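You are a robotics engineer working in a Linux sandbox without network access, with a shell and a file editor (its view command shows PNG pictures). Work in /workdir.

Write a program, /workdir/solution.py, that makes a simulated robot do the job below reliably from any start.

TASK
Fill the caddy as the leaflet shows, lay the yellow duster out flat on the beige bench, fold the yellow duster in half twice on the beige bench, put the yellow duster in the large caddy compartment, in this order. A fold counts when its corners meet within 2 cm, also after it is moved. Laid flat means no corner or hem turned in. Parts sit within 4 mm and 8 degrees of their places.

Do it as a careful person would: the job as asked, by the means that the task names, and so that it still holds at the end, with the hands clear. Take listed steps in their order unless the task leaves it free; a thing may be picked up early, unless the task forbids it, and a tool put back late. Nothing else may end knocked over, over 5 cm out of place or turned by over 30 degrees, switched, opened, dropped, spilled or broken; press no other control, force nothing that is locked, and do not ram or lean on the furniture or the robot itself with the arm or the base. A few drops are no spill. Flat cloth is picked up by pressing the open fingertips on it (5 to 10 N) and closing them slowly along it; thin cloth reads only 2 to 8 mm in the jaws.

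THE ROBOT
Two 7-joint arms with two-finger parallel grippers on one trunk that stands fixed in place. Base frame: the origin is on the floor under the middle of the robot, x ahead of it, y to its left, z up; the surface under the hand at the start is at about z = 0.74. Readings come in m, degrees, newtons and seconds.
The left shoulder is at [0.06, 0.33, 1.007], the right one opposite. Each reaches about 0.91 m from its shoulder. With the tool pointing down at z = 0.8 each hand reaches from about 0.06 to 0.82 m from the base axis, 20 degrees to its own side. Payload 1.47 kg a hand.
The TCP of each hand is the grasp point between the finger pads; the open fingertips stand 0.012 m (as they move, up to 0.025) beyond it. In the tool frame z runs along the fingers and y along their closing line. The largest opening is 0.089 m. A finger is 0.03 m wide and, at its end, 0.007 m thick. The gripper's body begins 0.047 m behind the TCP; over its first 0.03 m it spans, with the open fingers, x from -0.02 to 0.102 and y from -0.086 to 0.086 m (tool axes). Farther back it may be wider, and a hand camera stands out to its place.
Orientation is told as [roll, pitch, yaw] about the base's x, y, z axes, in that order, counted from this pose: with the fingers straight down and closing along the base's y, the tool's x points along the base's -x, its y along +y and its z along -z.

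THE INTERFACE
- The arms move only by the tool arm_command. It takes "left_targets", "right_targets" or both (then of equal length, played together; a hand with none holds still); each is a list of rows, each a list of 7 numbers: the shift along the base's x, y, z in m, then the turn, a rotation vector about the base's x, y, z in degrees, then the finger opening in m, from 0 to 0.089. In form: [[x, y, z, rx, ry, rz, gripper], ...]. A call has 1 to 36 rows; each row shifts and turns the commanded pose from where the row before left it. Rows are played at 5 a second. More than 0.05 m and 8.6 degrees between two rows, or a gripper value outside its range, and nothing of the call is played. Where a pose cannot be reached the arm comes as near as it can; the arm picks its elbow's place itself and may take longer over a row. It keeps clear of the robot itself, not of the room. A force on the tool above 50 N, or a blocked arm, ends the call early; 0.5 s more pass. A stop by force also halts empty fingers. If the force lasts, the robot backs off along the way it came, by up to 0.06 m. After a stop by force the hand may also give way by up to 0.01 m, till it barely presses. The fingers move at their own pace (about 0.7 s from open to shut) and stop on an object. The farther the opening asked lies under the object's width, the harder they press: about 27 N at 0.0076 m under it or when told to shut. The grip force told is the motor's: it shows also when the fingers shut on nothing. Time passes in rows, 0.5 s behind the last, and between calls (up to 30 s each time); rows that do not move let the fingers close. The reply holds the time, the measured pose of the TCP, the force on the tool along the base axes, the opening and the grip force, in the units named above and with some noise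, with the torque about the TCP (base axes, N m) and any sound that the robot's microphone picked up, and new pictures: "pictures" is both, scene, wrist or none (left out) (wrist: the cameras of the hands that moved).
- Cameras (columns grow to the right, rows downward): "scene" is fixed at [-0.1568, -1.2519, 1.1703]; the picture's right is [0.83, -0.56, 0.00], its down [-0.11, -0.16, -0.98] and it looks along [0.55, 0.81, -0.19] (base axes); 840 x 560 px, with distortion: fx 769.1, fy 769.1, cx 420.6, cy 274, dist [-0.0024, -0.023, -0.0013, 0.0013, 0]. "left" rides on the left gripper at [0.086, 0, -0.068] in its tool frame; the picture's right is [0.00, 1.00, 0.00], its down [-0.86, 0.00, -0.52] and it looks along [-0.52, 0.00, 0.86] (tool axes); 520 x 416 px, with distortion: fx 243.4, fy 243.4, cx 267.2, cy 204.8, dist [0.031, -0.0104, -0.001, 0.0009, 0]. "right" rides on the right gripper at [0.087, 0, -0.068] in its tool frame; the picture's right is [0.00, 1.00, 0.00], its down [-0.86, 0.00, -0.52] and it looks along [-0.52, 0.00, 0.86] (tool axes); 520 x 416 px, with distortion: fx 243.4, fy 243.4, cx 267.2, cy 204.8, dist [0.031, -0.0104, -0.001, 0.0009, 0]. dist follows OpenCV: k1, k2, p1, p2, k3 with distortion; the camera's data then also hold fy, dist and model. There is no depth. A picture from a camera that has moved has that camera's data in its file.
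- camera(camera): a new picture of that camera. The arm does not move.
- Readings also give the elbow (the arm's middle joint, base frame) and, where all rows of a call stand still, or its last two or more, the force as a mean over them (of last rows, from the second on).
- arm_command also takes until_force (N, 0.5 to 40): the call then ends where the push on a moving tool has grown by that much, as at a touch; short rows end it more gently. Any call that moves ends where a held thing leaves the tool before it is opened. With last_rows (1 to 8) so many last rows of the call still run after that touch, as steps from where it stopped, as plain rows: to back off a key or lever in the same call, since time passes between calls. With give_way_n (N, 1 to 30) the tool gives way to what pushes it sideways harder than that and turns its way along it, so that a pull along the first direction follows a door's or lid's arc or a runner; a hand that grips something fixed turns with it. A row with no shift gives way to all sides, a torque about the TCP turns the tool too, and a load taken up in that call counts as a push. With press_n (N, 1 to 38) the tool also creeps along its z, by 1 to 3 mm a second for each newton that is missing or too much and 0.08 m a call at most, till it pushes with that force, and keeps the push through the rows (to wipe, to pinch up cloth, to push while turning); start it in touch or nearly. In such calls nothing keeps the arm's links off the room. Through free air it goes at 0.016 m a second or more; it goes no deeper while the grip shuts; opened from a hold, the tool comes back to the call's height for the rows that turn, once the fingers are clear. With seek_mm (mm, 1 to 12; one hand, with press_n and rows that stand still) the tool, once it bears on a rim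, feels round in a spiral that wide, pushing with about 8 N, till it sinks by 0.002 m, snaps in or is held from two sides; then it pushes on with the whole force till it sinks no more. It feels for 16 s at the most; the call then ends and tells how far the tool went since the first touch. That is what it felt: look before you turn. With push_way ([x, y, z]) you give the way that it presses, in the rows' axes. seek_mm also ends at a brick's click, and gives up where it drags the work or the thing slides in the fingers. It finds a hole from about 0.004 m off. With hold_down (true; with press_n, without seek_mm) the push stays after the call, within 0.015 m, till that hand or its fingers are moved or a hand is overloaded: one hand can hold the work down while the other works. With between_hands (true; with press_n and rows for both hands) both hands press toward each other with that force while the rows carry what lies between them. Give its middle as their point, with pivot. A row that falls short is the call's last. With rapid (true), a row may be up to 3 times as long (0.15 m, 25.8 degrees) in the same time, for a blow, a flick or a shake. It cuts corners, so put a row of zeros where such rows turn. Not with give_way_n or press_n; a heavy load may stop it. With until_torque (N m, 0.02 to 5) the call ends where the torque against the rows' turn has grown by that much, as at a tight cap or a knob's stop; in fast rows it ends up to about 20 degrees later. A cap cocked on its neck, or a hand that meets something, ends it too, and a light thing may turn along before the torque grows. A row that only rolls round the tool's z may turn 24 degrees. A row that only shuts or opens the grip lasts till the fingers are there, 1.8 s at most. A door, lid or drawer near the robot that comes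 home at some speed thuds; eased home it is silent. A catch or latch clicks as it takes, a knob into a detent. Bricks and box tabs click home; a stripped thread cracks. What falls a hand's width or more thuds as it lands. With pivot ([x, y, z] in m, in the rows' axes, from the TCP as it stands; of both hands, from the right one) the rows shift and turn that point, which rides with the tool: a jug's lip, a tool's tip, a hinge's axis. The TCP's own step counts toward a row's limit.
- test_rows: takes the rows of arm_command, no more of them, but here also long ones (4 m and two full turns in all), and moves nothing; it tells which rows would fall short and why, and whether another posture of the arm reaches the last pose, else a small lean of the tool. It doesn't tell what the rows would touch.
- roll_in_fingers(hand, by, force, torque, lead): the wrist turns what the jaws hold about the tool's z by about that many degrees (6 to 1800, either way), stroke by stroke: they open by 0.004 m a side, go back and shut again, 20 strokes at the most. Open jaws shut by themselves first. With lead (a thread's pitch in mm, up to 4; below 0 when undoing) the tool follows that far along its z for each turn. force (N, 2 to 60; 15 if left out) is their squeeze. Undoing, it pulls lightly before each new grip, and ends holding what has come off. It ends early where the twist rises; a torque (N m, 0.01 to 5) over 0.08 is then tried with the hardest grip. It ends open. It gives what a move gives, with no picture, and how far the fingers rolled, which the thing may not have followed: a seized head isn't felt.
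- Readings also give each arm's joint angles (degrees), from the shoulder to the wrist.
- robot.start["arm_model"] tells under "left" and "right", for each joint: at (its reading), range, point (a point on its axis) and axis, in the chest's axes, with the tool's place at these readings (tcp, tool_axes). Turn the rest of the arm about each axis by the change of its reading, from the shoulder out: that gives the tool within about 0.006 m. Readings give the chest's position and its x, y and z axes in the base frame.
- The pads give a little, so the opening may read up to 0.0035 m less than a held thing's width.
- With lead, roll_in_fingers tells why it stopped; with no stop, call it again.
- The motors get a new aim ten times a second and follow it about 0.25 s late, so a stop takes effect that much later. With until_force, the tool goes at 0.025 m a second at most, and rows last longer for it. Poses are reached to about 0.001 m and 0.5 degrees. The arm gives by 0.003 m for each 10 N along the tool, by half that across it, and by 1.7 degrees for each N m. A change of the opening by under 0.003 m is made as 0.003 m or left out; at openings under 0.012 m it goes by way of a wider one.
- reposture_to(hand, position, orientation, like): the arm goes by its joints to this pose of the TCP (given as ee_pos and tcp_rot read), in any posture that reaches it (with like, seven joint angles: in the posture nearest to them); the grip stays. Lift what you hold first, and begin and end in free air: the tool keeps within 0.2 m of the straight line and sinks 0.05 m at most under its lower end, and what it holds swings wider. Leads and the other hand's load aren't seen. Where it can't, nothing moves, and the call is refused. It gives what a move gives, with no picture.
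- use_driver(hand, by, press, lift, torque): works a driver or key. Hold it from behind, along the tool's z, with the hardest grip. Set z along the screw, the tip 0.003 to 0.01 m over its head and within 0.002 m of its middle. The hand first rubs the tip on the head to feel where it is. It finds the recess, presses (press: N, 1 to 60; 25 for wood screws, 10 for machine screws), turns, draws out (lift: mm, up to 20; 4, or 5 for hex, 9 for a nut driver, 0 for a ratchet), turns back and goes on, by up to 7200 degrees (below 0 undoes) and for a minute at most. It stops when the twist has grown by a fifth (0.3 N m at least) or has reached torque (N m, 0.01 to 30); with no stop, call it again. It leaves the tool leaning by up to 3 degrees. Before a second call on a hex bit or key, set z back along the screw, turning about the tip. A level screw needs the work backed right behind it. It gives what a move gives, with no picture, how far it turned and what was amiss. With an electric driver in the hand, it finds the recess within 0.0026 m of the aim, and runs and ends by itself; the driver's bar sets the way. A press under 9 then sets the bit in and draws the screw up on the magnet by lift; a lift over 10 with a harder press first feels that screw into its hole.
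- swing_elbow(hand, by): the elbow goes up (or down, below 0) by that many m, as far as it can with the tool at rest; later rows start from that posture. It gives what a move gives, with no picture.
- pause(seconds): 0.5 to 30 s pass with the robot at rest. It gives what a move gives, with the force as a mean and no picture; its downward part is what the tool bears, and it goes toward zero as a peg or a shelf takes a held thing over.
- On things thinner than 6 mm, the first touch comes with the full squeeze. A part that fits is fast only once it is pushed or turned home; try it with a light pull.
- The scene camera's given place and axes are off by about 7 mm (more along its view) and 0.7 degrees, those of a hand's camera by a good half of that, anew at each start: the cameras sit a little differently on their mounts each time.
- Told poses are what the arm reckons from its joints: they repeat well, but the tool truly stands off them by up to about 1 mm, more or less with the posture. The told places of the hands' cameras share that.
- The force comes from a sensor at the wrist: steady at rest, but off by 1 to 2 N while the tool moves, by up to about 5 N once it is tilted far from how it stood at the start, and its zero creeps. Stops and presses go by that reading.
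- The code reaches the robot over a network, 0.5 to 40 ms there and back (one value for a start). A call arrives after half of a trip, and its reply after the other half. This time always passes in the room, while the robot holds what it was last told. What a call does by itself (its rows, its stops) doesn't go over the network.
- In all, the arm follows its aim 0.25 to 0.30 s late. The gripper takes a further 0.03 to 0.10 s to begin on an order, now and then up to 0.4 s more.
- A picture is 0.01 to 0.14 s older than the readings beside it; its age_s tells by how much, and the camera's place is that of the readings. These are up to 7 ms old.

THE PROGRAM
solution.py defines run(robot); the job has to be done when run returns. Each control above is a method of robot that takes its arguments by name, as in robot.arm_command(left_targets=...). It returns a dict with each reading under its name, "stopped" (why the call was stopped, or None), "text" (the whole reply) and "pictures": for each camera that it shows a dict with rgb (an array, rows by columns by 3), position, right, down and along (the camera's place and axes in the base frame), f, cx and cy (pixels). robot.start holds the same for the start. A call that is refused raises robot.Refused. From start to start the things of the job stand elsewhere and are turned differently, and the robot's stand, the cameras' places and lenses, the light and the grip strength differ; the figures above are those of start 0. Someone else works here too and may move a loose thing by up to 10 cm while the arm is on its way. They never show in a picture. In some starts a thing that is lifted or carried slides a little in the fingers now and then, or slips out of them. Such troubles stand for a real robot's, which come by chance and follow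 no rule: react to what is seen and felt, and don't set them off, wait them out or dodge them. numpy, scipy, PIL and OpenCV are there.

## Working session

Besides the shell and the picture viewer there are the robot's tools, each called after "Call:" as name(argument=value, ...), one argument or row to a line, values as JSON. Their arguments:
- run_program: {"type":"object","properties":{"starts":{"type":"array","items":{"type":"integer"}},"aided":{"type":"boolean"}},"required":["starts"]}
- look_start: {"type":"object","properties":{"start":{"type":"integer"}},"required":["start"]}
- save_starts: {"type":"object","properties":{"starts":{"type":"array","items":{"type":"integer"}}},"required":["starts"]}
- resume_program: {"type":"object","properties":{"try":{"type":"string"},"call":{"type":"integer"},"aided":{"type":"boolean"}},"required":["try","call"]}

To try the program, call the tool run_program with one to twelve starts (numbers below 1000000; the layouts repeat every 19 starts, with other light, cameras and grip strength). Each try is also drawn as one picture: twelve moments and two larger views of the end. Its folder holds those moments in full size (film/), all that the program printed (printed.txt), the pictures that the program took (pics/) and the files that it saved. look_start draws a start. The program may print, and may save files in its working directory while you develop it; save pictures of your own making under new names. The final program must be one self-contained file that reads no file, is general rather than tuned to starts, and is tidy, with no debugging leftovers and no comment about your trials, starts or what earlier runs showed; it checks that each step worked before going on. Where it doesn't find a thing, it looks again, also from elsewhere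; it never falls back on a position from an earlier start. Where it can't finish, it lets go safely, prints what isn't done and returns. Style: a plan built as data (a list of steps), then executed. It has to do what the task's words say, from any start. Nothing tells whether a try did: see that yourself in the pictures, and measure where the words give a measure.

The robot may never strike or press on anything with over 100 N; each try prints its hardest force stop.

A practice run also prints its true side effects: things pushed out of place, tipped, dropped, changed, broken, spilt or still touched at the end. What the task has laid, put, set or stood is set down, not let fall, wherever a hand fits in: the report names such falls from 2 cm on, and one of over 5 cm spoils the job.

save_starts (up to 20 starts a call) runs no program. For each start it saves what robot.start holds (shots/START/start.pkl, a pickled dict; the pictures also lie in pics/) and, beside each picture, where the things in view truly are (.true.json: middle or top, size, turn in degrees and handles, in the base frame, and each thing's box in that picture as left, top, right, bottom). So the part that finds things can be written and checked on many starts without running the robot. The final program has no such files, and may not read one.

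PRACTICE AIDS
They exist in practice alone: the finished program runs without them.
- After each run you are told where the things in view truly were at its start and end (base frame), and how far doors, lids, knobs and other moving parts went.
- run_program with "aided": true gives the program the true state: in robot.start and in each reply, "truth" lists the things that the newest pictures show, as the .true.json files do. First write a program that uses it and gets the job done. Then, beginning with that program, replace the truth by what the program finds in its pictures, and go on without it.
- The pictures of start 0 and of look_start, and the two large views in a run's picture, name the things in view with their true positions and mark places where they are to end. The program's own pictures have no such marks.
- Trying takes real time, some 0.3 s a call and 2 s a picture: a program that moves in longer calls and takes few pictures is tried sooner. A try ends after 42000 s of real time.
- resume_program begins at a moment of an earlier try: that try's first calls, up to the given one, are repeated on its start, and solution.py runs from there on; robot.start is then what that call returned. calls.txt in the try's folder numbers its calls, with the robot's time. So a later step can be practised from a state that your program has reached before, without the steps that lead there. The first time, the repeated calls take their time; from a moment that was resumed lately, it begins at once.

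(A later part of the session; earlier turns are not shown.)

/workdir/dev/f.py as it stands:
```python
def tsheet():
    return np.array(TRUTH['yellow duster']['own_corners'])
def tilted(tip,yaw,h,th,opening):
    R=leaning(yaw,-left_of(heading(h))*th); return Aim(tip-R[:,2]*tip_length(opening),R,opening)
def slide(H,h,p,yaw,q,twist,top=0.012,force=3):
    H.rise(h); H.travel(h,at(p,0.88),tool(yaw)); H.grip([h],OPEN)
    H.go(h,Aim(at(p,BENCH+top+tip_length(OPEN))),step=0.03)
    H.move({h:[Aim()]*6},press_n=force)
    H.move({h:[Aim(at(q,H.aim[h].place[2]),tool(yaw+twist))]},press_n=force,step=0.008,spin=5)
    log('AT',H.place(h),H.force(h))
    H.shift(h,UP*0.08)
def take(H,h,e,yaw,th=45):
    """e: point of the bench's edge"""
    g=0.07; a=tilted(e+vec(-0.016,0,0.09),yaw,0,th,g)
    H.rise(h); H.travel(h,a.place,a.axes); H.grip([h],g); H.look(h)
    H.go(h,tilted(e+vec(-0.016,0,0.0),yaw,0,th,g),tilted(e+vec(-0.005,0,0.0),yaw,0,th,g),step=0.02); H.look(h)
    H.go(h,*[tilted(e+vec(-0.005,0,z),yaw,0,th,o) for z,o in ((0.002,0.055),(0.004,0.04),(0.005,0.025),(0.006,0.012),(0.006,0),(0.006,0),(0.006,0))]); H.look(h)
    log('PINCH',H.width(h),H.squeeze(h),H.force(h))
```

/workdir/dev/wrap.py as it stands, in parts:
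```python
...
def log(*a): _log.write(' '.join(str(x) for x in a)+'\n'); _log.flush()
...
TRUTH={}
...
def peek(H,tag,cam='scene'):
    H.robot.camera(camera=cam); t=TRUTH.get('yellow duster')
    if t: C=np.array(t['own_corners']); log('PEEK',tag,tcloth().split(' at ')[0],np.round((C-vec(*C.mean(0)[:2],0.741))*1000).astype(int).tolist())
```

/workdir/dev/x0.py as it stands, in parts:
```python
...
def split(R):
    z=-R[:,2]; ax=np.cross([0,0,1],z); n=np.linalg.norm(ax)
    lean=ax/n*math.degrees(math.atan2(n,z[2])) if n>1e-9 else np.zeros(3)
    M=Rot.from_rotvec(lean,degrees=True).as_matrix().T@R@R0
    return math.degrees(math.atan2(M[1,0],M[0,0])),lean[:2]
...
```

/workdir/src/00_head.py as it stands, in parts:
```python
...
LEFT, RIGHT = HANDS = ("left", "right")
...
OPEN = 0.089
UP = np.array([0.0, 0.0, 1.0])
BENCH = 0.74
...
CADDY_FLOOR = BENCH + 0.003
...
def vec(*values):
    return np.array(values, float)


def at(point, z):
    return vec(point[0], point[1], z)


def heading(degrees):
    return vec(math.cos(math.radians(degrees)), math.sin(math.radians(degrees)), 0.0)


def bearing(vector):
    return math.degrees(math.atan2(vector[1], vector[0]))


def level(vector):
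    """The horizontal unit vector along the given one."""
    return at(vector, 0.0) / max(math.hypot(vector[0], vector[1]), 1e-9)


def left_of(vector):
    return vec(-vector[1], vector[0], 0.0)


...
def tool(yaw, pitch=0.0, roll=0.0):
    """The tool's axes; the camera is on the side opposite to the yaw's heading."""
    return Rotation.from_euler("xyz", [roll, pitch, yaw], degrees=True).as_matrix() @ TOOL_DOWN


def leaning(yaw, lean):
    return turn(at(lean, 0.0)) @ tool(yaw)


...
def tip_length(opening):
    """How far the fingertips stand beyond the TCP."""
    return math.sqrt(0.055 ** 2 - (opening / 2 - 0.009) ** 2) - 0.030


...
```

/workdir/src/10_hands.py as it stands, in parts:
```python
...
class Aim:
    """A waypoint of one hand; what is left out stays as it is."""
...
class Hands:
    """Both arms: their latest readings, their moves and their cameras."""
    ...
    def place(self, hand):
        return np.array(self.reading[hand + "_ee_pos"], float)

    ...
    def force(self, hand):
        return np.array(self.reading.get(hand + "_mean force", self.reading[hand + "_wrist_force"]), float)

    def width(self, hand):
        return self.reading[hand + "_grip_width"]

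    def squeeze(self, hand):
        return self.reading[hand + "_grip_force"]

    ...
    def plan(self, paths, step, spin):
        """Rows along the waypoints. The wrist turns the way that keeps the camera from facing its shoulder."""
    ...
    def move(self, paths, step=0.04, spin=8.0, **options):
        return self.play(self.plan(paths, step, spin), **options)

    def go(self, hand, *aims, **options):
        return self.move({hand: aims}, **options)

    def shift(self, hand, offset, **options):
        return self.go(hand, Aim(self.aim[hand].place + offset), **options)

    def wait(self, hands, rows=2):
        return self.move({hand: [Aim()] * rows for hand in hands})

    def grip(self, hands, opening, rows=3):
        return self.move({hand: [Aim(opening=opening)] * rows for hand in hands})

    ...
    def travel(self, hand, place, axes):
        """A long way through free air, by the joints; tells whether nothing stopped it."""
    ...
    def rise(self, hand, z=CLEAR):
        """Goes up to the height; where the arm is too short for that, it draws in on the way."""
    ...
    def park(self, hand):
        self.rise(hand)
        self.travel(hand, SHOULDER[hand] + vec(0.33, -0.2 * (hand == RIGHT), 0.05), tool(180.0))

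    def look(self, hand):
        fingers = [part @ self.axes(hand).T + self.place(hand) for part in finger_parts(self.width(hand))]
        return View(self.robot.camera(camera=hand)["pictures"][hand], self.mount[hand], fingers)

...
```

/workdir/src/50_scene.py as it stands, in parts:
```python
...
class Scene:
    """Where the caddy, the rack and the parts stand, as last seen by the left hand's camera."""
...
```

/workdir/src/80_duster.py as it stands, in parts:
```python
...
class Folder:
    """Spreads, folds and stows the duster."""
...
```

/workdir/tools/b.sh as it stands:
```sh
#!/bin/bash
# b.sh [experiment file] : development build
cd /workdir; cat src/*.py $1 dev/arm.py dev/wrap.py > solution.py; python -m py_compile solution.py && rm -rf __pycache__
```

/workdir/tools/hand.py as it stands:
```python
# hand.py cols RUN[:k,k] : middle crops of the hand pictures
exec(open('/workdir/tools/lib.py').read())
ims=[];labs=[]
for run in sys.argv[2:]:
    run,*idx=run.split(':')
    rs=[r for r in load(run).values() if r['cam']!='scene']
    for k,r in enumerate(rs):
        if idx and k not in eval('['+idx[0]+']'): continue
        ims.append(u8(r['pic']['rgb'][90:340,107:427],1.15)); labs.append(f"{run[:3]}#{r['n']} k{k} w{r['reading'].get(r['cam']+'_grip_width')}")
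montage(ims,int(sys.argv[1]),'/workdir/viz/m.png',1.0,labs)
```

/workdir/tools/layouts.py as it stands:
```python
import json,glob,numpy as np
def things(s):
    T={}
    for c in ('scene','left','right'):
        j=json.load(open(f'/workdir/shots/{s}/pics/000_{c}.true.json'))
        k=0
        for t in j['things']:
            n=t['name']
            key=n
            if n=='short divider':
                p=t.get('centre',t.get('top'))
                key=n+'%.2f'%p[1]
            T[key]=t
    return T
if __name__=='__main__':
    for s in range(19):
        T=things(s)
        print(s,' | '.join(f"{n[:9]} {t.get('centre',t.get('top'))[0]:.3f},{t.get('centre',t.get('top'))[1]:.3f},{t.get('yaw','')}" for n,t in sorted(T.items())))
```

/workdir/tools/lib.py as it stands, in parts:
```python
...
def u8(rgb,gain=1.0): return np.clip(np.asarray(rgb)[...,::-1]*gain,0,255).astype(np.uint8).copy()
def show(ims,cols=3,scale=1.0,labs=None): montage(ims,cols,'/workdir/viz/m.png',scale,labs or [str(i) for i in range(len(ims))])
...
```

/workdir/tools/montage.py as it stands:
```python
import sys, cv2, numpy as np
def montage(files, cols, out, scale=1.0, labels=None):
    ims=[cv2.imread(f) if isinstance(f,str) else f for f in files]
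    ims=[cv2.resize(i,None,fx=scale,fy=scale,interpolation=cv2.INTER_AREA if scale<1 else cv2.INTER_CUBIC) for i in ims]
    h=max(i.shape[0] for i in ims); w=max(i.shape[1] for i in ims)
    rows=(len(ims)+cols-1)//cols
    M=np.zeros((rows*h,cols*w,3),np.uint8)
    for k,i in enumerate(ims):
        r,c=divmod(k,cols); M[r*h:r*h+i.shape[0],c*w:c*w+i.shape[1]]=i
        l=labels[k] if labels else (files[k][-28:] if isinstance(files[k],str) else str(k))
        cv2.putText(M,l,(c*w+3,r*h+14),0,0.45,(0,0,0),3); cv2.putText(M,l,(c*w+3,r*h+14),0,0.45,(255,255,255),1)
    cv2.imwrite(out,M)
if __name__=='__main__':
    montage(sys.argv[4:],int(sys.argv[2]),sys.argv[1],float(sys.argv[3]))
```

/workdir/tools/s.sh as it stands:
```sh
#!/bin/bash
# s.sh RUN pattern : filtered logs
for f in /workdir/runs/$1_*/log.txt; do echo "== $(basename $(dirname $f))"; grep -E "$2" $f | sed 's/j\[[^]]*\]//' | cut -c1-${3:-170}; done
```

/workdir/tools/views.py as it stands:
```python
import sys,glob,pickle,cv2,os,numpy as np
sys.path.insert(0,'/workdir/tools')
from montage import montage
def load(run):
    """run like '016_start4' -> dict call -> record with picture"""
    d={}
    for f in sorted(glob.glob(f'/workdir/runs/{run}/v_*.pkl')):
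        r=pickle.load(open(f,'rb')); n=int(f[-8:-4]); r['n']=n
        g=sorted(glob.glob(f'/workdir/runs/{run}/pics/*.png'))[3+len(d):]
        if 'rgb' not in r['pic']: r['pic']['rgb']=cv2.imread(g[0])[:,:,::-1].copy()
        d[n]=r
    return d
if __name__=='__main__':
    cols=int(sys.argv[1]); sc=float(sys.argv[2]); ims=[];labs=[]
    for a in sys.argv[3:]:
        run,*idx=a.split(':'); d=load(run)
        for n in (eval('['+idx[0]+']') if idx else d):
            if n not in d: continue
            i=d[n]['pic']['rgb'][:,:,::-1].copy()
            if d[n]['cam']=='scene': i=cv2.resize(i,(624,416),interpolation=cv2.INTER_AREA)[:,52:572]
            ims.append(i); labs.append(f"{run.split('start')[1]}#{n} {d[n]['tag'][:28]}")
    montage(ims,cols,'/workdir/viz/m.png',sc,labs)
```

```bash
cd /workdir && cat > dev/r.py <<'E'
def run(robot):
    H=Hands(robot); S=Scene(H); F=Folder(H,S); h=RIGHT
    C=tsheet(); c=C.mean(0); H.park(LEFT)
    y0=C[C[:,1]<c[1]][:,1].mean(); y1=C[C[:,1]>c[1]][:,1].mean(); x=c[0]+0.07; g=0.05
    T=lambda y,z,th,o: tilted(vec(x,y,BENCH+z),180,90,th,o)
    yc=y0+g/2-0.005
    a=T(yc,0.12,5,g); H.rise(h); H.travel(h,a.place,a.axes); H.grip([h],g)
    H.go(h,T(yc,0.006,5,g),step=0.03); H.move({h:[Aim()]*5},press_n=6); H.look(h); log('AT',H.place(h),H.force(h),H.reading[h+'_torque'])
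    for o in (0.035,0.02,0.01,0.0):
        H.move({h:[Aim(opening=o)]*3},press_n=6); H.look(h); log('W',o,H.width(h),H.squeeze(h))
    peek(H,'pinched')
    ya=yc; yb=y1-0.022
    path=[T((ya+yb)/2-(yb-ya)/2*math.cos(a),0.004+0.018*a/math.pi+0.10*math.sin(a),5-45*a/math.pi,0.0) for a in np.linspace(0,math.pi,11)[1:]]
    H.go(h,*path[:2],step=0.015); H.look(h); peek(H,'up')
    H.go(h,*path[2:5],step=0.015); H.look(h); peek(H,'mid'); log('W',H.width(h))
    H.go(h,*path[5:],step=0.015); H.look(h); peek(H,'laid'); log('W',H.width(h))
    H.grip([h],0.03); H.look(h); H.go(h,Aim(H.aim[h].place+vec(0,0.03,0.02)),Aim(H.aim[h].place+vec(0,0.03,0.08)),step=0.01); H.look(h)
    peek(H,'free')
E
tools/b.sh "dev/f.py dev/r.py"
```

```text
(no output)
```

Call:
resume_program(
  try="027_start1",
  call=93,
  aided=true,
)

```text
start 1: the program ran to its end; ended at 207 s after 31 calls; force stops 0; side effects: none; picture: runs/040_start1/film.png
truly, at the start (base frame, m): caddy middle [0.52, 0.41, 0.765], turned -90.0 degrees; long divider middle [0.344, 0.41, 0.765], turned -90.0 degrees; short divider middle [0.379, 0.476, 0.765], turned -90.0 degrees; short divider middle [0.379, 0.344, 0.765], turned -90.0 degrees; glass spray bottle middle [0.267, 0.348, 0.816], turned -33.0 degrees; cream cleaner bottle middle [0.355, 0.6, 0.811], turned -24.0 degrees; pink sponge middle [0.293, 0.475, 0.77], turned -78.0 degrees; yellow duster middle [0.482, -0.068, 0.754], its own corners [[0.515, 0.018, 0.741], [0.594, -0.031, 0.745], [0.425, -0.22, 0.741], [0.361, 0.004, 0.741]], 40% lying open; beige bench top [0.53, -0.28, 0.74], turned -90.0 degrees; large caddy compartment top [0.52, 0.464, 0.743], turned -90.0 degrees; leaflet middle [0.734, 0.41, 0.873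], turned -90.0 degrees
truly, at the end (base frame, m): caddy middle [0.52, 0.41, 0.765], turned -90.0 degrees; long divider middle [0.344, 0.41, 0.765], turned -90.0 degrees; short divider middle [0.379, 0.476, 0.765], turned -90.0 degrees; short divider middle [0.379, 0.344, 0.765], turned -90.0 degrees; glass spray bottle middle [0.267, 0.348, 0.816], turned -33.0 degrees; cream cleaner bottle middle [0.355, 0.6, 0.811], turned -24.0 degrees; pink sponge middle [0.293, 0.475, 0.77], turned -78.0 degrees; yellow duster middle [0.507, -0.037, 0.746], its own corners [[0.443, 0.057, 0.743], [0.455, 0.059, 0.743], [0.395, -0.089, 0.741], [0.449, 0.05, 0.741]], 35% lying open; beige bench top [0.53, -0.28, 0.74], turned -90.0 degrees; leaflet middle [0.734, 0.41, 0.873], turned -90.0 degrees
```

```bash
cd /workdir && tools/s.sh 040 '^(AT|W|PEEK|Trace|PRINT)|reach' && python tools/hand.py 4 040_start1
```

```text
== 040_start1
AT [ 0.5151 -0.2303  0.7652] [-1.91 -0.71  4.54] [-0.23, 0.03, -0.06]
W 0.035 0.0351 1.2
W 0.02 0.0216 2.5
W 0.01 0.0125 6.5
W 0.0 0.0036 6.3
PEEK pinched open 0.49 top 0.762 gaps [301, 14, 301, 9, 308, 294] [[-6, 154, 2], [3, -147, 12], [4, -154, 0], [0, 147, 0]]
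PEEK up open 0.49 top 0.821 gaps [268, 90, 301, 9, 308, 262] [[-3, 143, 2], [-1, -115, 75], [0, -165, 0], [3, 136, 0]]
PEEK mid open 0.41 top 0.868 gaps [164, 182, 268, 9, 275, 160] [[-4, 100, 2], [21, -21, 110], [-19, -174, 19], [2, 94, 0]]
W 0.002
PEEK laid open 0.34 top 0.775 gaps [17, 159, 149, 9, 154, 14] [[6, 39, 2], [22, 38, 8], [-40, -108, 0], [12, 32, 0]]
W 0.002
  #29 207s/80  r:[0.5148 0.0627 0.7912] [ 40.   0.1 -179.9] F[0.2 0.1 0.2] T[ 0.  0.02 -0.02] w0.03  right hand out of reach, approached as far as the arm can: row 3 (row
PEEK free open 0.35 top 0.774 gaps [12, 160, 149, 9, 154, 11] [[7, 38, 2], [19, 40, 2], [-41, -108, 0], [13, 31, 0]]
```

View /workdir/viz/m.png

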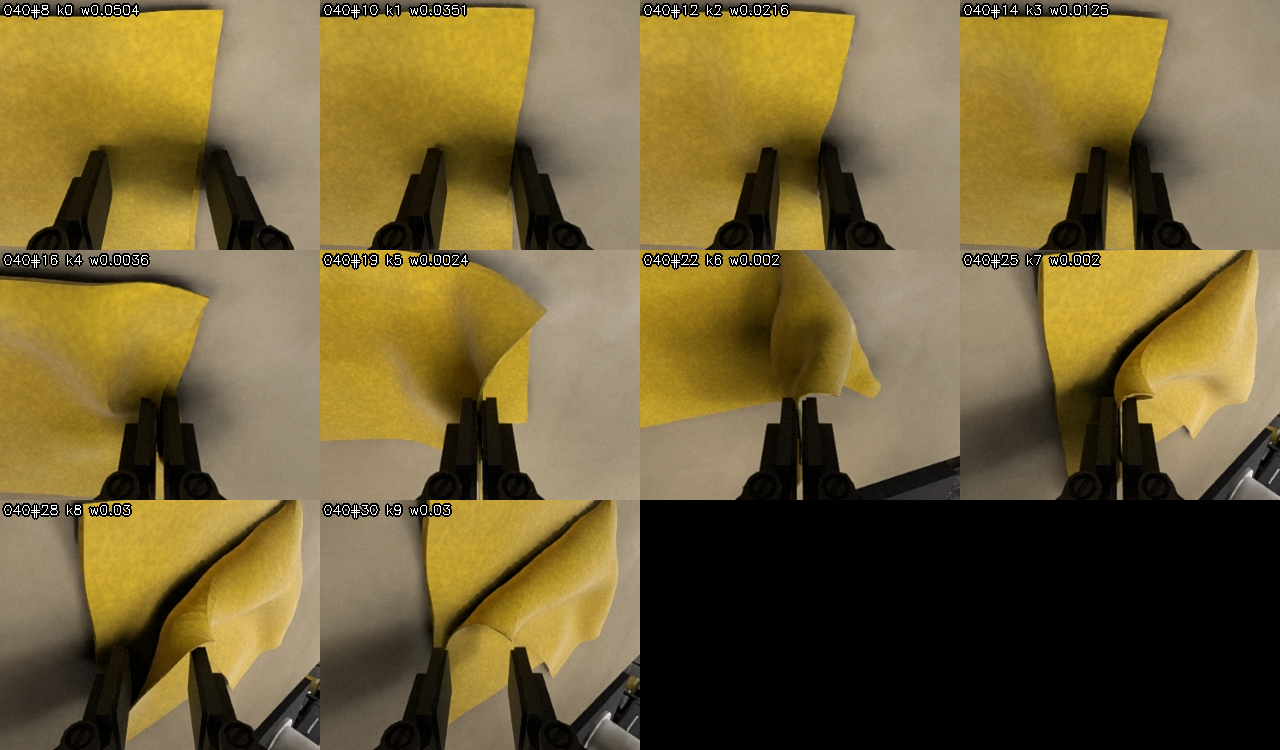

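```bash
cd /workdir && cat > dev/r.py <<'E'
import re
def probe(H,h,place,R,g):
    p0,R0=H.aim[h].place,H.aim[h].axes
    rows=H.plan({h:[Aim(at(place,0.86),R,g),Aim(at(place,0.68))]},0.3,30)[h]
    r=H.robot._r.test_rows(**{h+'_targets':rows})
    return r['text'],len(rows)
def run(robot):
    H=Hands(robot); H.park(RIGHT); h=LEFT
    H.rise(h); H.travel(h,vec(0.3,0.0,0.9),tool(90)); first=True
    for y in (-0.05,0.1):
      for g in (0.07,0.02):
        for th in (15,25,35,45,60):
            out=[]
            for x in (0.2,0.225,0.25,0.275,0.3):
                t,n=probe(H,h,vec(x,y,0),tilted(vec(0,0,0),90,0,th,g).axes,g)
                if first: log('T',t[:700]); first=False
                m=re.findall(r'row (\d+): ([^;]*); short by ([\d.]+) m',t)
                out.append(' '.join(f"{'' if int(a)==n else 'r'+a}{b.split()[-1][:4]}:{int((0.68+float(c))*1000)}" for a,b,c in m) or 'ok')
            log('P',y,g,th,out)
E
tools/b.sh "dev/f.py dev/r.py"
```

```text
(no output)
```

Call:
resume_program(
  try="027_start1",
  call=93,
  aided=true,
)

```text
start 1: the program ran to its end; ended at 184 s after 104 calls; force stops 0; side effects: none; picture: runs/041_start1/film.png
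truly, at the start (base frame, m): caddy middle [0.52, 0.41, 0.765], turned -90.0 degrees; long divider middle [0.344, 0.41, 0.765], turned -90.0 degrees; short divider middle [0.379, 0.476, 0.765], turned -90.0 degrees; short divider middle [0.379, 0.344, 0.765], turned -90.0 degrees; glass spray bottle middle [0.267, 0.348, 0.816], turned -33.0 degrees; cream cleaner bottle middle [0.355, 0.6, 0.811], turned -24.0 degrees; pink sponge middle [0.293, 0.475, 0.77], turned -78.0 degrees; yellow duster middle [0.482, -0.068, 0.754], its own corners [[0.515, 0.018, 0.741], [0.594, -0.031, 0.745], [0.425, -0.22, 0.741], [0.361, 0.004, 0.741]], 40% lying open; beige bench top [0.53, -0.28, 0.74], turned -90.0 degrees; large caddy compartment top [0.52, 0.464, 0.743], turned -90.0 degrees; leaflet middle [0.734, 0.41, 0.873], turned -90.0 degrees
truly, at the end (base frame, m): caddy middle [0.52, 0.41, 0.765], turned -90.0 degrees; long divider middle [0.344, 0.41, 0.765], turned -90.0 degrees; short divider middle [0.379, 0.476, 0.765], turned -90.0 degrees; short divider middle [0.379, 0.344, 0.765], turned -90.0 degrees; cream cleaner bottle middle [0.355, 0.6, 0.811], turned -24.0 degrees; pink sponge middle [0.293, 0.475, 0.77], turned -78.0 degrees; yellow duster middle [0.515, -0.097, 0.743], its own corners [[0.443, 0.056, 0.743], [0.444, -0.246, 0.747], [0.444, -0.251, 0.741], [0.449, 0.049, 0.741]], 51% lying open; beige bench top [0.53, -0.28, 0.74], turned -90.0 degrees; large caddy compartment top [0.52, 0.464, 0.743], turned -90.0 degrees
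```

```bash
cd /workdir && grep -v '^  #' runs/041_start1/log.txt | cut -c1-700
```

```text
T left hand would fall short: row 2 (row 2: the arm would meet the robot's body; short by 0.089 m and 0.0 degrees; no clear posture reaches the last pose from here)
P -0.05 0.07 15 ['body:769', 'body:739', 'body:717', 'ok', 'ok']
P -0.05 0.07 25 ['body:777', 'body:749', 'body:735', 'ok', 'ok']
P -0.05 0.07 35 ['body:781', 'body:756', 'body:750', 'ok', 'ok']
P -0.05 0.07 45 ['body:788', 'body:766', 'body:764', 'body:698', 'ok']
P -0.05 0.07 60 ['body:790', 'body:787', 'body:787', 'body:735', 'body:717']
P -0.05 0.02 15 ['body:769', 'body:739', 'body:717', 'ok', 'ok']
P -0.05 0.02 25 ['body:777', 'body:749', 'body:735', 'ok', 'ok']
P -0.05 0.02 35 ['body:781', 'body:756', 'body:750', 'ok', 'ok']
P -0.05 0.02 45 ['body:788', 'body:766', 'body:764', 'body:698', 'ok']
P -0.05 0.02 60 ['body:790', 'body:787', 'body:787', 'body:735', 'body:717']
P 0.1 0.07 15 ['body:770', 'body:739', 'body:716', 'ok', 'ok']
P 0.1 0.07 25 ['body:777', 'body:749', 'body:735', 'ok', 'ok']
P 0.1 0.07 35 ['body:781', 'body:756', 'body:750', 'ok', 'ok']
P 0.1 0.07 45 ['body:788', 'body:766', 'body:764', 'body:698', 'ok']
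P 0.1 0.07 60 ['body:790', 'body:787', 'body:787', 'body:735', 'body:716']
P 0.1 0.02 15 ['body:770', 'body:739', 'body:716', 'ok', 'ok']
P 0.1 0.02 25 ['body:777', 'body:749', 'body:735', 'ok', 'ok']
P 0.1 0.02 35 ['body:781', 'body:756', 'body:750', 'ok', 'ok']
P 0.1 0.02 45 ['body:788', 'body:766', 'body:764', 'body:698', 'ok']
P 0.1 0.02 60 ['body:790', 'body:787', 'body:787', 'body:735', 'body:716']
```

```bash
cd /workdir && cat > dev/r.py <<'E'
import re
def probe(H,h,place,R,g):
    rows=H.plan({h:[Aim(at(place,0.86),R,g),Aim(at(place,0.80))]},0.3,60)[h]; n=len(rows)
    rows+=[[0,0,-0.004,0,0,0,g]]*28
    t=H.robot._r.test_rows(**{h+'_targets':rows})['text']
    m=re.findall(r'rows? (\d+)',t)
    if not m: return 'ok',t
    return ('' if 'body' in t else '?')+str(800-4*(int(m[0])-n-1)),t
def run(robot):
    H=Hands(robot); H.park(RIGHT); h=LEFT
    H.rise(h); H.travel(h,vec(0.3,0.0,0.9),tool(90)); first=True
    for hd,yaw in ((0,90),(30,120),(-30,60),(45,135)):
        for th in (25,35,45,55):
            out=[]
            for x in (0.21,0.22,0.23,0.24,0.25,0.26,0.27):
                o,t=probe(H,h,vec(x,0,0),tilted(vec(0,0,0),yaw,hd,th,0.089).axes,0.089); out.append(o)
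                if first: log('T',t[:400]); first=False
            log('P',hd,th,*out)
E
tools/b.sh "dev/f.py dev/r.py"
```

```text
(no output)
```

Call:
resume_program(
  try="027_start1",
  call=93,
  aided=true,
)

```text
start 1: the program ran to its end; ended at 184 s after 116 calls; force stops 0; side effects: none; picture: runs/042_start1/film.png
truly, at the start (base frame, m): caddy middle [0.52, 0.41, 0.765], turned -90.0 degrees; long divider middle [0.344, 0.41, 0.765], turned -90.0 degrees; short divider middle [0.379, 0.476, 0.765], turned -90.0 degrees; short divider middle [0.379, 0.344, 0.765], turned -90.0 degrees; glass spray bottle middle [0.267, 0.348, 0.816], turned -33.0 degrees; cream cleaner bottle middle [0.355, 0.6, 0.811], turned -24.0 degrees; pink sponge middle [0.293, 0.475, 0.77], turned -78.0 degrees; yellow duster middle [0.482, -0.068, 0.754], its own corners [[0.515, 0.018, 0.741], [0.594, -0.031, 0.745], [0.425, -0.22, 0.741], [0.361, 0.004, 0.741]], 40% lying open; beige bench top [0.53, -0.28, 0.74], turned -90.0 degrees; large caddy compartment top [0.52, 0.464, 0.743], turned -90.0 degrees; leaflet middle [0.734, 0.41, 0.873], turned -90.0 degrees
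truly, at the end (base frame, m): caddy middle [0.52, 0.41, 0.765], turned -90.0 degrees; long divider middle [0.344, 0.41, 0.765], turned -90.0 degrees; short divider middle [0.379, 0.476, 0.765], turned -90.0 degrees; short divider middle [0.379, 0.344, 0.765], turned -90.0 degrees; cream cleaner bottle middle [0.355, 0.6, 0.811], turned -24.0 degrees; pink sponge middle [0.293, 0.475, 0.77], turned -78.0 degrees; yellow duster middle [0.515, -0.097, 0.743], its own corners [[0.443, 0.056, 0.743], [0.444, -0.246, 0.747], [0.444, -0.251, 0.741], [0.449, 0.049, 0.741]], 51% lying open; beige bench top [0.53, -0.28, 0.74], turned -90.0 degrees; large caddy compartment top [0.52, 0.464, 0.743], turned -90.0 degrees
```

```bash
cd /workdir && grep -v '^  #' runs/042_start1/log.txt | cut -c1-500
```

```text
T left hand would fall short: row 10, 11, 12, 13, 14, 15, 16, 17, 18, 19, 20, 21, 22, 23, 24, 25, 26, 27, 28, 29, 30 (row 10: the arm would meet the robot's body; short by 0.004 m and 0.0 degrees; no clear posture reaches the last pose from here)
P 0 25 772 756 740 736 732 724 716
P 0 35 776 760 752 752 748 744 736
P 0 45 776 768 764 764 764 760 756
P 0 55 780 780 780 780 776 776 772
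P 30 25 768 748 736 732 724 ok ok
P 30 35 772 756 752 748 744 736 ok
P 30 45 772 764 764 764 760 756 ok
P 30 55 780 780 780 776 776 728 716
P -30 25 768 748 740 736 724 ok ok
P -30 35 772 756 752 748 744 736 ok
P -30 45 772 764 764 764 760 756 696
P -30 55 780 780 780 776 776 732 720
P 45 25 756 740 732 720 ok ok ok
P 45 35 760 752 748 740 ok ok ok
P 45 45 764 764 760 756 700 ok ok
P 45 55 780 780 776 776 724 712 700
```

```bash
cd /workdir && cat > dev/f.py <<'E'
def tsheet():
    return np.array(TRUTH['yellow duster']['own_corners'])
def tilted(tip,yaw,h,th,opening):
    R=leaning(yaw,-left_of(heading(h))*th); return Aim(tip-R[:,2]*tip_length(opening),R,opening)
def lower_tip(tip,yaw,th,opening):
    """aim with the lower pad's front edge at tip"""
    a=math.radians(th); return tilted(tip+vec(math.cos(a),0,math.sin(a))*max(opening,0.004)/2,yaw,0,th,opening)
def slide(H,h,p,yaw,q,twist,top=0.008,force=3):
    H.rise(h,0.86); H.travel(h,at(p,0.85),tool(yaw)); H.grip([h],OPEN)
    H.go(h,Aim(at(p,BENCH+top+tip_length(OPEN))),step=0.03)
    H.move({h:[Aim()]*7},press_n=force)
    H.move({h:[Aim(at(q,H.aim[h].place[2]),tool(yaw+twist))]},press_n=force,step=0.008,spin=5)
    log('AT',H.place(h),H.force(h))
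    H.shift(h,UP*0.08)
def take(H,h,e,yaw,over,th=30,look=True):
    """e: point of the bench's edge"""
    T=lambda x,z,t,o: lower_tip(e+vec(x,0,z),yaw,t,o)
    a=T(-over-0.012,0.09,th,OPEN); L=(lambda: H.look(h)) if look else (lambda:0)
    H.rise(h,0.86); H.travel(h,a.place,a.axes); H.grip([h],OPEN); L()
    H.go(h,T(-over-0.008,0.003,th,OPEN),T(-over+0.012,-0.031,th,OPEN),step=0.02); L()
    H.go(h,T(-0.006,-0.012,th+3,OPEN),T(-0.004,0.004,th+8,OPEN),step=0.008); L()
    H.go(h,T(0.002,0.009,th+10,OPEN),step=0.008); L()
    H.go(h,*[T(0.002,0.01,th+10,o) for o in (0.07,0.055,0.04,0.028,0.016,0.006,0,0,0)]); L()
    log('PINCH',H.width(h),H.squeeze(h),H.force(h))
E
cat > dev/r.py <<'E'
def run(robot):
    H=Hands(robot); S=Scene(H); F=Folder(H,S); E=0.23; h=LEFT; over=0.024
    H.park(RIGHT); C=tsheet(); c=C.mean(0)
    slide(H,h,vec(c[0]+0.072,c[1],0),180,vec(E+0.16,-0.05,0),-98); peek(H,'turned')
    C=tsheet(); near=C[C[:,0]<0.35].mean(0); far=C[C[:,0]>0.35].mean(0); u=level(far-near); mid=(near+far)/2-0.072*left_of(u); log('AT',near,far,bearing(u))
    slide(H,h,mid,bearing(u)+90,vec(E-over+0.152,mid[1],0),-bearing(u)); peek(H,'slid')
    C=tsheet(); near=C[C[:,0]<0.35].mean(0); far=C[C[:,0]>0.35].mean(0); log('AT',C[C[:,0]<0.35],far)
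    e=vec(E,near[1]-0.06,BENCH); take(H,h,e,90,over); peek(H,'taken')
    x0=E+0.002; x1=far[0]-0.02; dy=far[1]-near[1]
    path=[tilted(vec((x0+x1)/2-(x1-x0)/2*math.cos(a),e[1]+dy*a/math.pi,BENCH+0.01+0.008*a/math.pi+0.095*math.sin(a)),90,0,40-50*a/math.pi,0.0) for a in np.linspace(0,math.pi,11)[1:]]
    H.go(h,*path[:5],step=0.015); H.look(h); peek(H,'mid')
    H.go(h,*path[5:],step=0.015); H.look(h); peek(H,'laid'); log('PINCH',H.width(h))
    H.grip([h],0.03); H.look(h); H.go(h,Aim(H.aim[h].place+vec(0.02,0,0.0)),Aim(H.aim[h].place+vec(0.03,0,0.08)),step=0.01); H.look(h)
    peek(H,'free')
E
tools/b.sh "dev/f.py dev/r.py"
```

```text
(no output)
```

Call:
resume_program(
  try="027_start1",
  call=93,
  aided=true,
)

```text
start 1: the program ran to its end; ended at 222 s after 42 calls; force stops 0; side effects: none; picture: runs/043_start1/film.png
truly, at the start (base frame, m): caddy middle [0.52, 0.41, 0.765], turned -90.0 degrees; long divider middle [0.344, 0.41, 0.765], turned -90.0 degrees; short divider middle [0.379, 0.476, 0.765], turned -90.0 degrees; short divider middle [0.379, 0.344, 0.765], turned -90.0 degrees; glass spray bottle middle [0.267, 0.348, 0.816], turned -33.0 degrees; cream cleaner bottle middle [0.355, 0.6, 0.811], turned -24.0 degrees; pink sponge middle [0.293, 0.475, 0.77], turned -78.0 degrees; yellow duster middle [0.482, -0.068, 0.754], its own corners [[0.515, 0.018, 0.741], [0.594, -0.031, 0.745], [0.425, -0.22, 0.741], [0.361, 0.004, 0.741]], 40% lying open; beige bench top [0.53, -0.28, 0.74], turned -90.0 degrees; large caddy compartment top [0.52, 0.464, 0.743], turned -90.0 degrees; leaflet middle [0.734, 0.41, 0.873], turned -90.0 degrees
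truly, at the end (base frame, m): caddy middle [0.52, 0.41, 0.765], turned -90.0 degrees; short divider middle [0.379, 0.344, 0.765], turned -90.0 degrees; glass spray bottle middle [0.267, 0.348, 0.816], turned -33.0 degrees; cream cleaner bottle middle [0.355, 0.6, 0.811], turned -24.0 degrees; pink sponge middle [0.293, 0.475, 0.77], turned -78.0 degrees; yellow duster middle [0.452, -0.05, 0.744], its own corners [[0.514, 0.022, 0.743], [0.535, 0.019, 0.741], [0.532, 0.021, 0.743], [0.507, 0.016, 0.741]], 27% lying open; beige bench top [0.53, -0.28, 0.74], turned -90.0 degrees
```

```bash
cd /workdir && tools/s.sh 043 '^(AT|W|PEEK|Trace|PRINT|PINCH| \[)|reach' 200 && python tools/hand.py 4 043_start1
```

```text
== 043_start1
AT [ 0.3895 -0.0506  0.7541] [ 0.5 -0.6  2.4]
PEEK turned open 0.52 top 0.756 gaps [303, 8, 301, 10, 308, 296] [[154, -18, 2], [-147, 20, 6], [-152, 20, 0], [146, -23, 0]]
AT [0.2485 0.041  0.744 ] [0.548  0.0005 0.742 ] -7.701129334508866
AT [ 0.3588 -0.0514  0.7536] [1.1 0.  3.6]
PEEK slid open 0.51 top 0.756 gaps [304, 8, 301, 10, 309, 296] [[155, 1, 2], [-149, 2, 6], [-154, 2, 0], [147, -5, 0]]
AT [[0.212 0.023 0.747]
 [0.207 0.023 0.741]] [0.512 0.019 0.742]
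PINCH 0.0028 21.1 [-0.06 -0.49  0.21]
PEEK taken open 0.5 top 0.768 gaps [298, 10, 299, 10, 307, 290] [[153, 2, 2], [-144, 2, 25], [-153, -1, 21], [145, -3, 0]]
PEEK mid open 0.32 top 0.871 gaps [196, 15, 205, 9, 210, 192] [[81, 3, 2], [-70, 1, 127], [-85, -1, 130], [74, -3, 0]]
PEEK laid open 0.24 top 0.786 gaps [34, 38, 48, 9, 50, 36] [[6, 8, 2], [15, -10, 30], [-18, 0, 45], [-1, 2, 0]]
PINCH 0.0028
PEEK free open 0.27 top 0.76 gaps [21, 4, 26, 9, 18, 28] [[-8, 2, 2], [13, -1, 0], [10, 2, 2], [-15, -3, 0]]
```

View /workdir/viz/m.png

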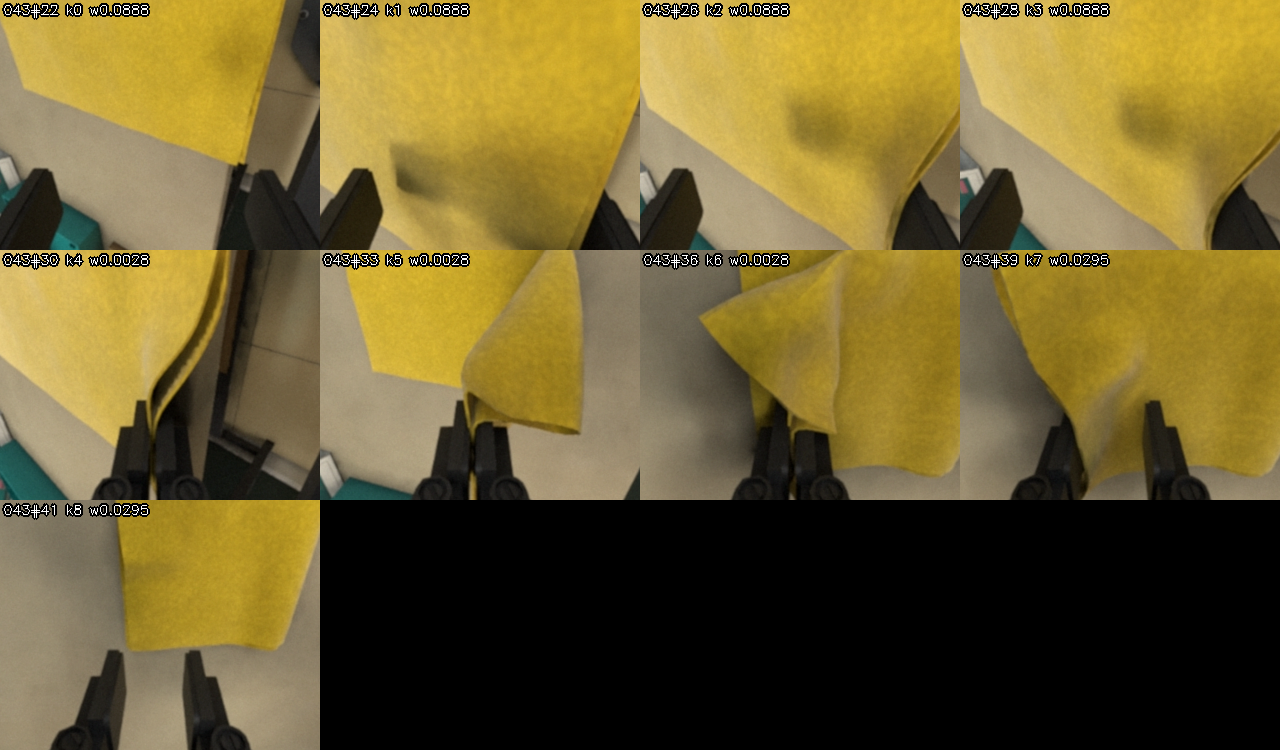

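```bash
cd /workdir && grep -nE "^ *(12[0-9]|13[0-9])" runs/043_start1/calls.txt | cut -c1-100 | sed -n '1,8p;$p'
```

```text
120:120 208.3 s arm_command
121:121 208.3 s camera
122:122 210.6 s arm_command
123:123 210.7 s camera
124:124 210.7 s camera
125:125 214.2 s arm_command
126:126 214.2 s camera
127:127 214.3 s camera
135:135 222.3 s camera
```

```bash
cd /workdir && cat > dev/r.py <<'E'
def run(robot):
    H=Hands(robot); S=Scene(H); F=Folder(H,S); E=0.23; h=LEFT; H.aim[h].opening=0.0
    C=tsheet(); near=C[C[:,0]<0.35].mean(0); far=C[C[:,0]>0.35].mean(0); y=H.place(h)[1]
    x0=E+0.002; x1=far[0]-0.026; dy=far[1]-0.023
    path=[tilted(vec((x0+x1)/2-(x1-x0)/2*math.cos(a),y+dy*a/math.pi,BENCH+0.01+0.004*a/math.pi+0.095*math.sin(a)),90,0,40-40*a/math.pi,0.0) for a in np.linspace(0,math.pi,11)[1:]]
    H.go(h,*path,step=0.015); H.look(h); peek(H,'laid')
    H.grip([h],0.02); H.look(h); H.shift(h,vec(0.004,0,0.05),step=0.01); H.look(h)
    peek(H,'free')
    C=tsheet(); c=C.mean(0); mid=vec(c[0]-0.072,c[1]-0.072,0)
    slide(H,h,mid,90,vec(E+0.12,-0.03,0),180,top=0.014); peek(H,'turned')
    C=tsheet(); c=C.mean(0); log('AT',c); H.go(h,Aim(H.aim[h].place+vec(0,0,0.05))); H.look(h)
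E
tools/b.sh "dev/f.py dev/r.py"
```

```text
(no output)
```

Call:
resume_program(
  try="043_start1",
  call=124,
  aided=true,
)

```text
start 1: the program ran to its end; ended at 237 s after 19 calls; force stops 0; side effects: none; picture: runs/044_start1/film.png
truly, at the start (base frame, m): caddy middle [0.52, 0.41, 0.765], turned -90.0 degrees; long divider middle [0.344, 0.41, 0.765], turned -90.0 degrees; short divider middle [0.379, 0.476, 0.765], turned -90.0 degrees; short divider middle [0.379, 0.344, 0.765], turned -90.0 degrees; glass spray bottle middle [0.267, 0.348, 0.816], turned -33.0 degrees; cream cleaner bottle middle [0.355, 0.6, 0.811], turned -24.0 degrees; pink sponge middle [0.293, 0.475, 0.77], turned -78.0 degrees; yellow duster middle [0.482, -0.068, 0.754], its own corners [[0.515, 0.018, 0.741], [0.594, -0.031, 0.745], [0.425, -0.22, 0.741], [0.361, 0.004, 0.741]], 40% lying open; beige bench top [0.53, -0.28, 0.74], turned -90.0 degrees; large caddy compartment top [0.52, 0.464, 0.743], turned -90.0 degrees; leaflet middle [0.734, 0.41, 0.873], turned -90.0 degrees
truly, at the end (base frame, m): caddy middle [0.52, 0.41, 0.765], turned -90.0 degrees; short divider middle [0.379, 0.344, 0.765], turned -90.0 degrees; cream cleaner bottle middle [0.355, 0.6, 0.811], turned -24.0 degrees; yellow duster middle [0.35, -0.035, 0.744], its own corners [[0.283, -0.107, 0.743], [0.271, -0.103, 0.741], [0.272, -0.104, 0.745], [0.29, -0.101, 0.741]], 27% lying open; beige bench top [0.53, -0.28, 0.74], turned -90.0 degrees; large caddy compartment top [0.52, 0.464, 0.743], turned -90.0 degrees
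```

```bash
cd /workdir && tools/s.sh 044 '^(AT|W|PEEK|Trace|PRINT|PINCH| \[)|reach' 200 && python - <<'E'
exec(open('tools/lib.py').read())
rs=[r for r in load('044_start1').values() if r['cam']!='scene']
show([u8(r['pic']['rgb'][:370],1.1) for r in rs],4,0.62)
E
```

```text
== 044_start1
PEEK laid open 0.25 top 0.782 gaps [34, 44, 55, 10, 61, 34] [[14, 8, 2], [12, -8, 32], [-31, -3, 41], [6, 2, 0]]
PEEK free open 0.27 top 0.761 gaps [14, 4, 20, 9, 13, 20] [[-4, 3, 2], [9, -1, 0], [8, -1, 4], [-11, -2, 0]]
AT [ 0.3507 -0.0313  0.7563] [0.1 0.4 3.3]
PEEK turned open 0.27 top 0.76 gaps [13, 4, 19, 9, 12, 19] [[4, -3, 2], [-8, 1, 0], [-7, 0, 4], [11, 3, 0]]
AT [ 0.279  -0.1038  0.7425]
```

View /workdir/viz/m.png

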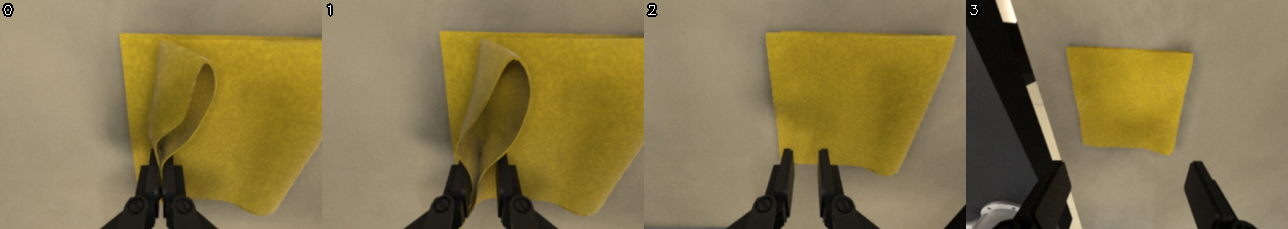

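```bash
cd /workdir && cat > dev/r.py <<'E'
def run(robot):
    H=Hands(robot); S=Scene(H); F=Folder(H,S); E=0.23; h=LEFT; over=0.028
    C=tsheet(); x=C[:,0].min(); mid=vec(0.35,-0.033,0)
    slide(H,h,mid,90,mid+vec(E-over-x,0,0),0,top=0.014); peek(H,'slid')
    C=tsheet(); y=C[:,1].mean()+0.065; take(H,h,vec(E,y,BENCH),90,over); peek(H,'taken')
    T=lambda x,y,z,th: tilted(vec(x,y,z),90,0,th,0.0)
    H.go(h,T(E+0.01,y,0.79,35),T(E+0.05,y,0.86,20),T(E+0.09,y,0.93,10),T(E+0.1,y,1.07,10),step=0.02); H.wait([h],2); H.look(h); peek(H,'hang'); log('PINCH',H.width(h))
    cy=0.464-0.01; fl=CADDY_FLOOR
    H.go(h,T(0.45,0.2,1.07,10),T(0.58,cy,1.05,10),T(0.585,cy,fl+0.16,10),step=0.03); H.wait([h],3); H.look(h); peek(H,'over')
    H.go(h,*[T(0.59-0.112*math.sin(a),cy,fl+0.018+0.097*math.cos(a),10) for a in np.radians([5,25,45,65,90])],step=0.012); H.look(h); peek(H,'laid')
    H.grip([h],0.022); H.shift(h,vec(0,0,0.06),step=0.01); H.shift(h,vec(0,0,0.12)); H.look(h); peek(H,'free'); log('AT',tsheet())
E
tools/b.sh "dev/f.py dev/r.py"; tail -1 runs/044_start1/calls.txt
```

```text
143 237.5 s camera
```

Call:
resume_program(
  try="044_start1",
  call=143,
  aided=true,
)

```text
start 1: the program ran to its end; ended at 281 s after 36 calls; force stops 0; side effects: none; picture: runs/045_start1/film.png
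truly, at the start (base frame, m): caddy middle [0.52, 0.41, 0.765], turned -90.0 degrees; long divider middle [0.344, 0.41, 0.765], turned -90.0 degrees; short divider middle [0.379, 0.476, 0.765], turned -90.0 degrees; short divider middle [0.379, 0.344, 0.765], turned -90.0 degrees; glass spray bottle middle [0.267, 0.348, 0.816], turned -33.0 degrees; cream cleaner bottle middle [0.355, 0.6, 0.811], turned -24.0 degrees; pink sponge middle [0.293, 0.475, 0.77], turned -78.0 degrees; yellow duster middle [0.482, -0.068, 0.754], its own corners [[0.515, 0.018, 0.741], [0.594, -0.031, 0.745], [0.425, -0.22, 0.741], [0.361, 0.004, 0.741]], 40% lying open; beige bench top [0.53, -0.28, 0.74], turned -90.0 degrees; large caddy compartment top [0.52, 0.464, 0.743], turned -90.0 degrees; leaflet middle [0.734, 0.41, 0.873], turned -90.0 degrees
truly, at the end (base frame, m): caddy middle [0.52, 0.41, 0.765], turned -90.0 degrees; long divider middle [0.344, 0.41, 0.765], turned -90.0 degrees; short divider middle [0.379, 0.476, 0.765], turned -90.0 degrees; short divider middle [0.379, 0.344, 0.765], turned -90.0 degrees; glass spray bottle middle [0.267, 0.348, 0.816], turned -33.0 degrees; cream cleaner bottle middle [0.355, 0.6, 0.811], turned -24.0 degrees; pink sponge middle [0.293, 0.475, 0.77], turned -78.0 degrees; yellow duster middle [0.519, 0.455, 0.748], its own corners [[0.448, 0.384, 0.747], [0.443, 0.388, 0.747], [0.447, 0.386, 0.749], [0.452, 0.388, 0.745]], 27% lying open; beige bench top [0.53, -0.28, 0.74], turned -90.0 degrees; large caddy compartment top [0.52, 0.464, 0.743], turned -90.0 degrees; leaflet middle [0.734, 0.41, 0.873], turned -90.0 degrees
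```

```bash
cd /workdir && tools/s.sh 045 '^(AT|W|PEEK|Trace|PRINT|PINCH| \[)|reach' 200 && python - <<'E'
exec(open('tools/lib.py').read())
rs=[r for r in load('045_start1').values() if r['cam']!='scene'][1:]
show([u8(r['pic']['rgb'][:370],1.1) for r in rs],4,0.62)
E
```

```text
== 045_start1
AT [ 0.2817 -0.0333  0.7561] [ 0.8 -0.5  2.8]
PEEK slid open 0.27 top 0.76 gaps [12, 4, 20, 10, 12, 19] [[4, -3, 1], [-8, 1, 0], [-8, 1, 4], [12, 3, 0]]
PINCH 0.0048 20.8 [ 0.15 -0.49  1.52]
PEEK taken open 0.25 top 0.777 gaps [14, 19, 31, 12, 21, 23] [[2, -3, 15], [-10, 2, 22], [3, 0, 36], [6, 3, 5]]
PEEK hang open 0.07 top 1.097 gaps [14, 22, 36, 14, 24, 22] [[-1, -4, 339], [-6, 0, 352], [16, 0, 356], [-9, 3, 330]]
PINCH 0.0043
PEEK over open 0.08 top 0.929 gaps [15, 22, 35, 14, 24, 22] [[0, -4, 171], [-6, 0, 184], [16, 1, 188], [-8, 3, 162]]
PEEK laid open 0.24 top 0.792 gaps [9, 37, 45, 10, 40, 17] [[-9, -2, 32], [-9, 1, 40], [26, 0, 51], [-9, 3, 23]]
PEEK free open 0.27 top 0.76 gaps [6, 5, 7, 6, 3, 9] [[1, -2, 6], [-5, 2, 6], [-1, 0, 8], [5, 2, 4]]
AT [[0.448 0.384 0.747]
 [0.443 0.388 0.747]
 [0.447 0.386 0.749]
 [0.452 0.388 0.745]]
```

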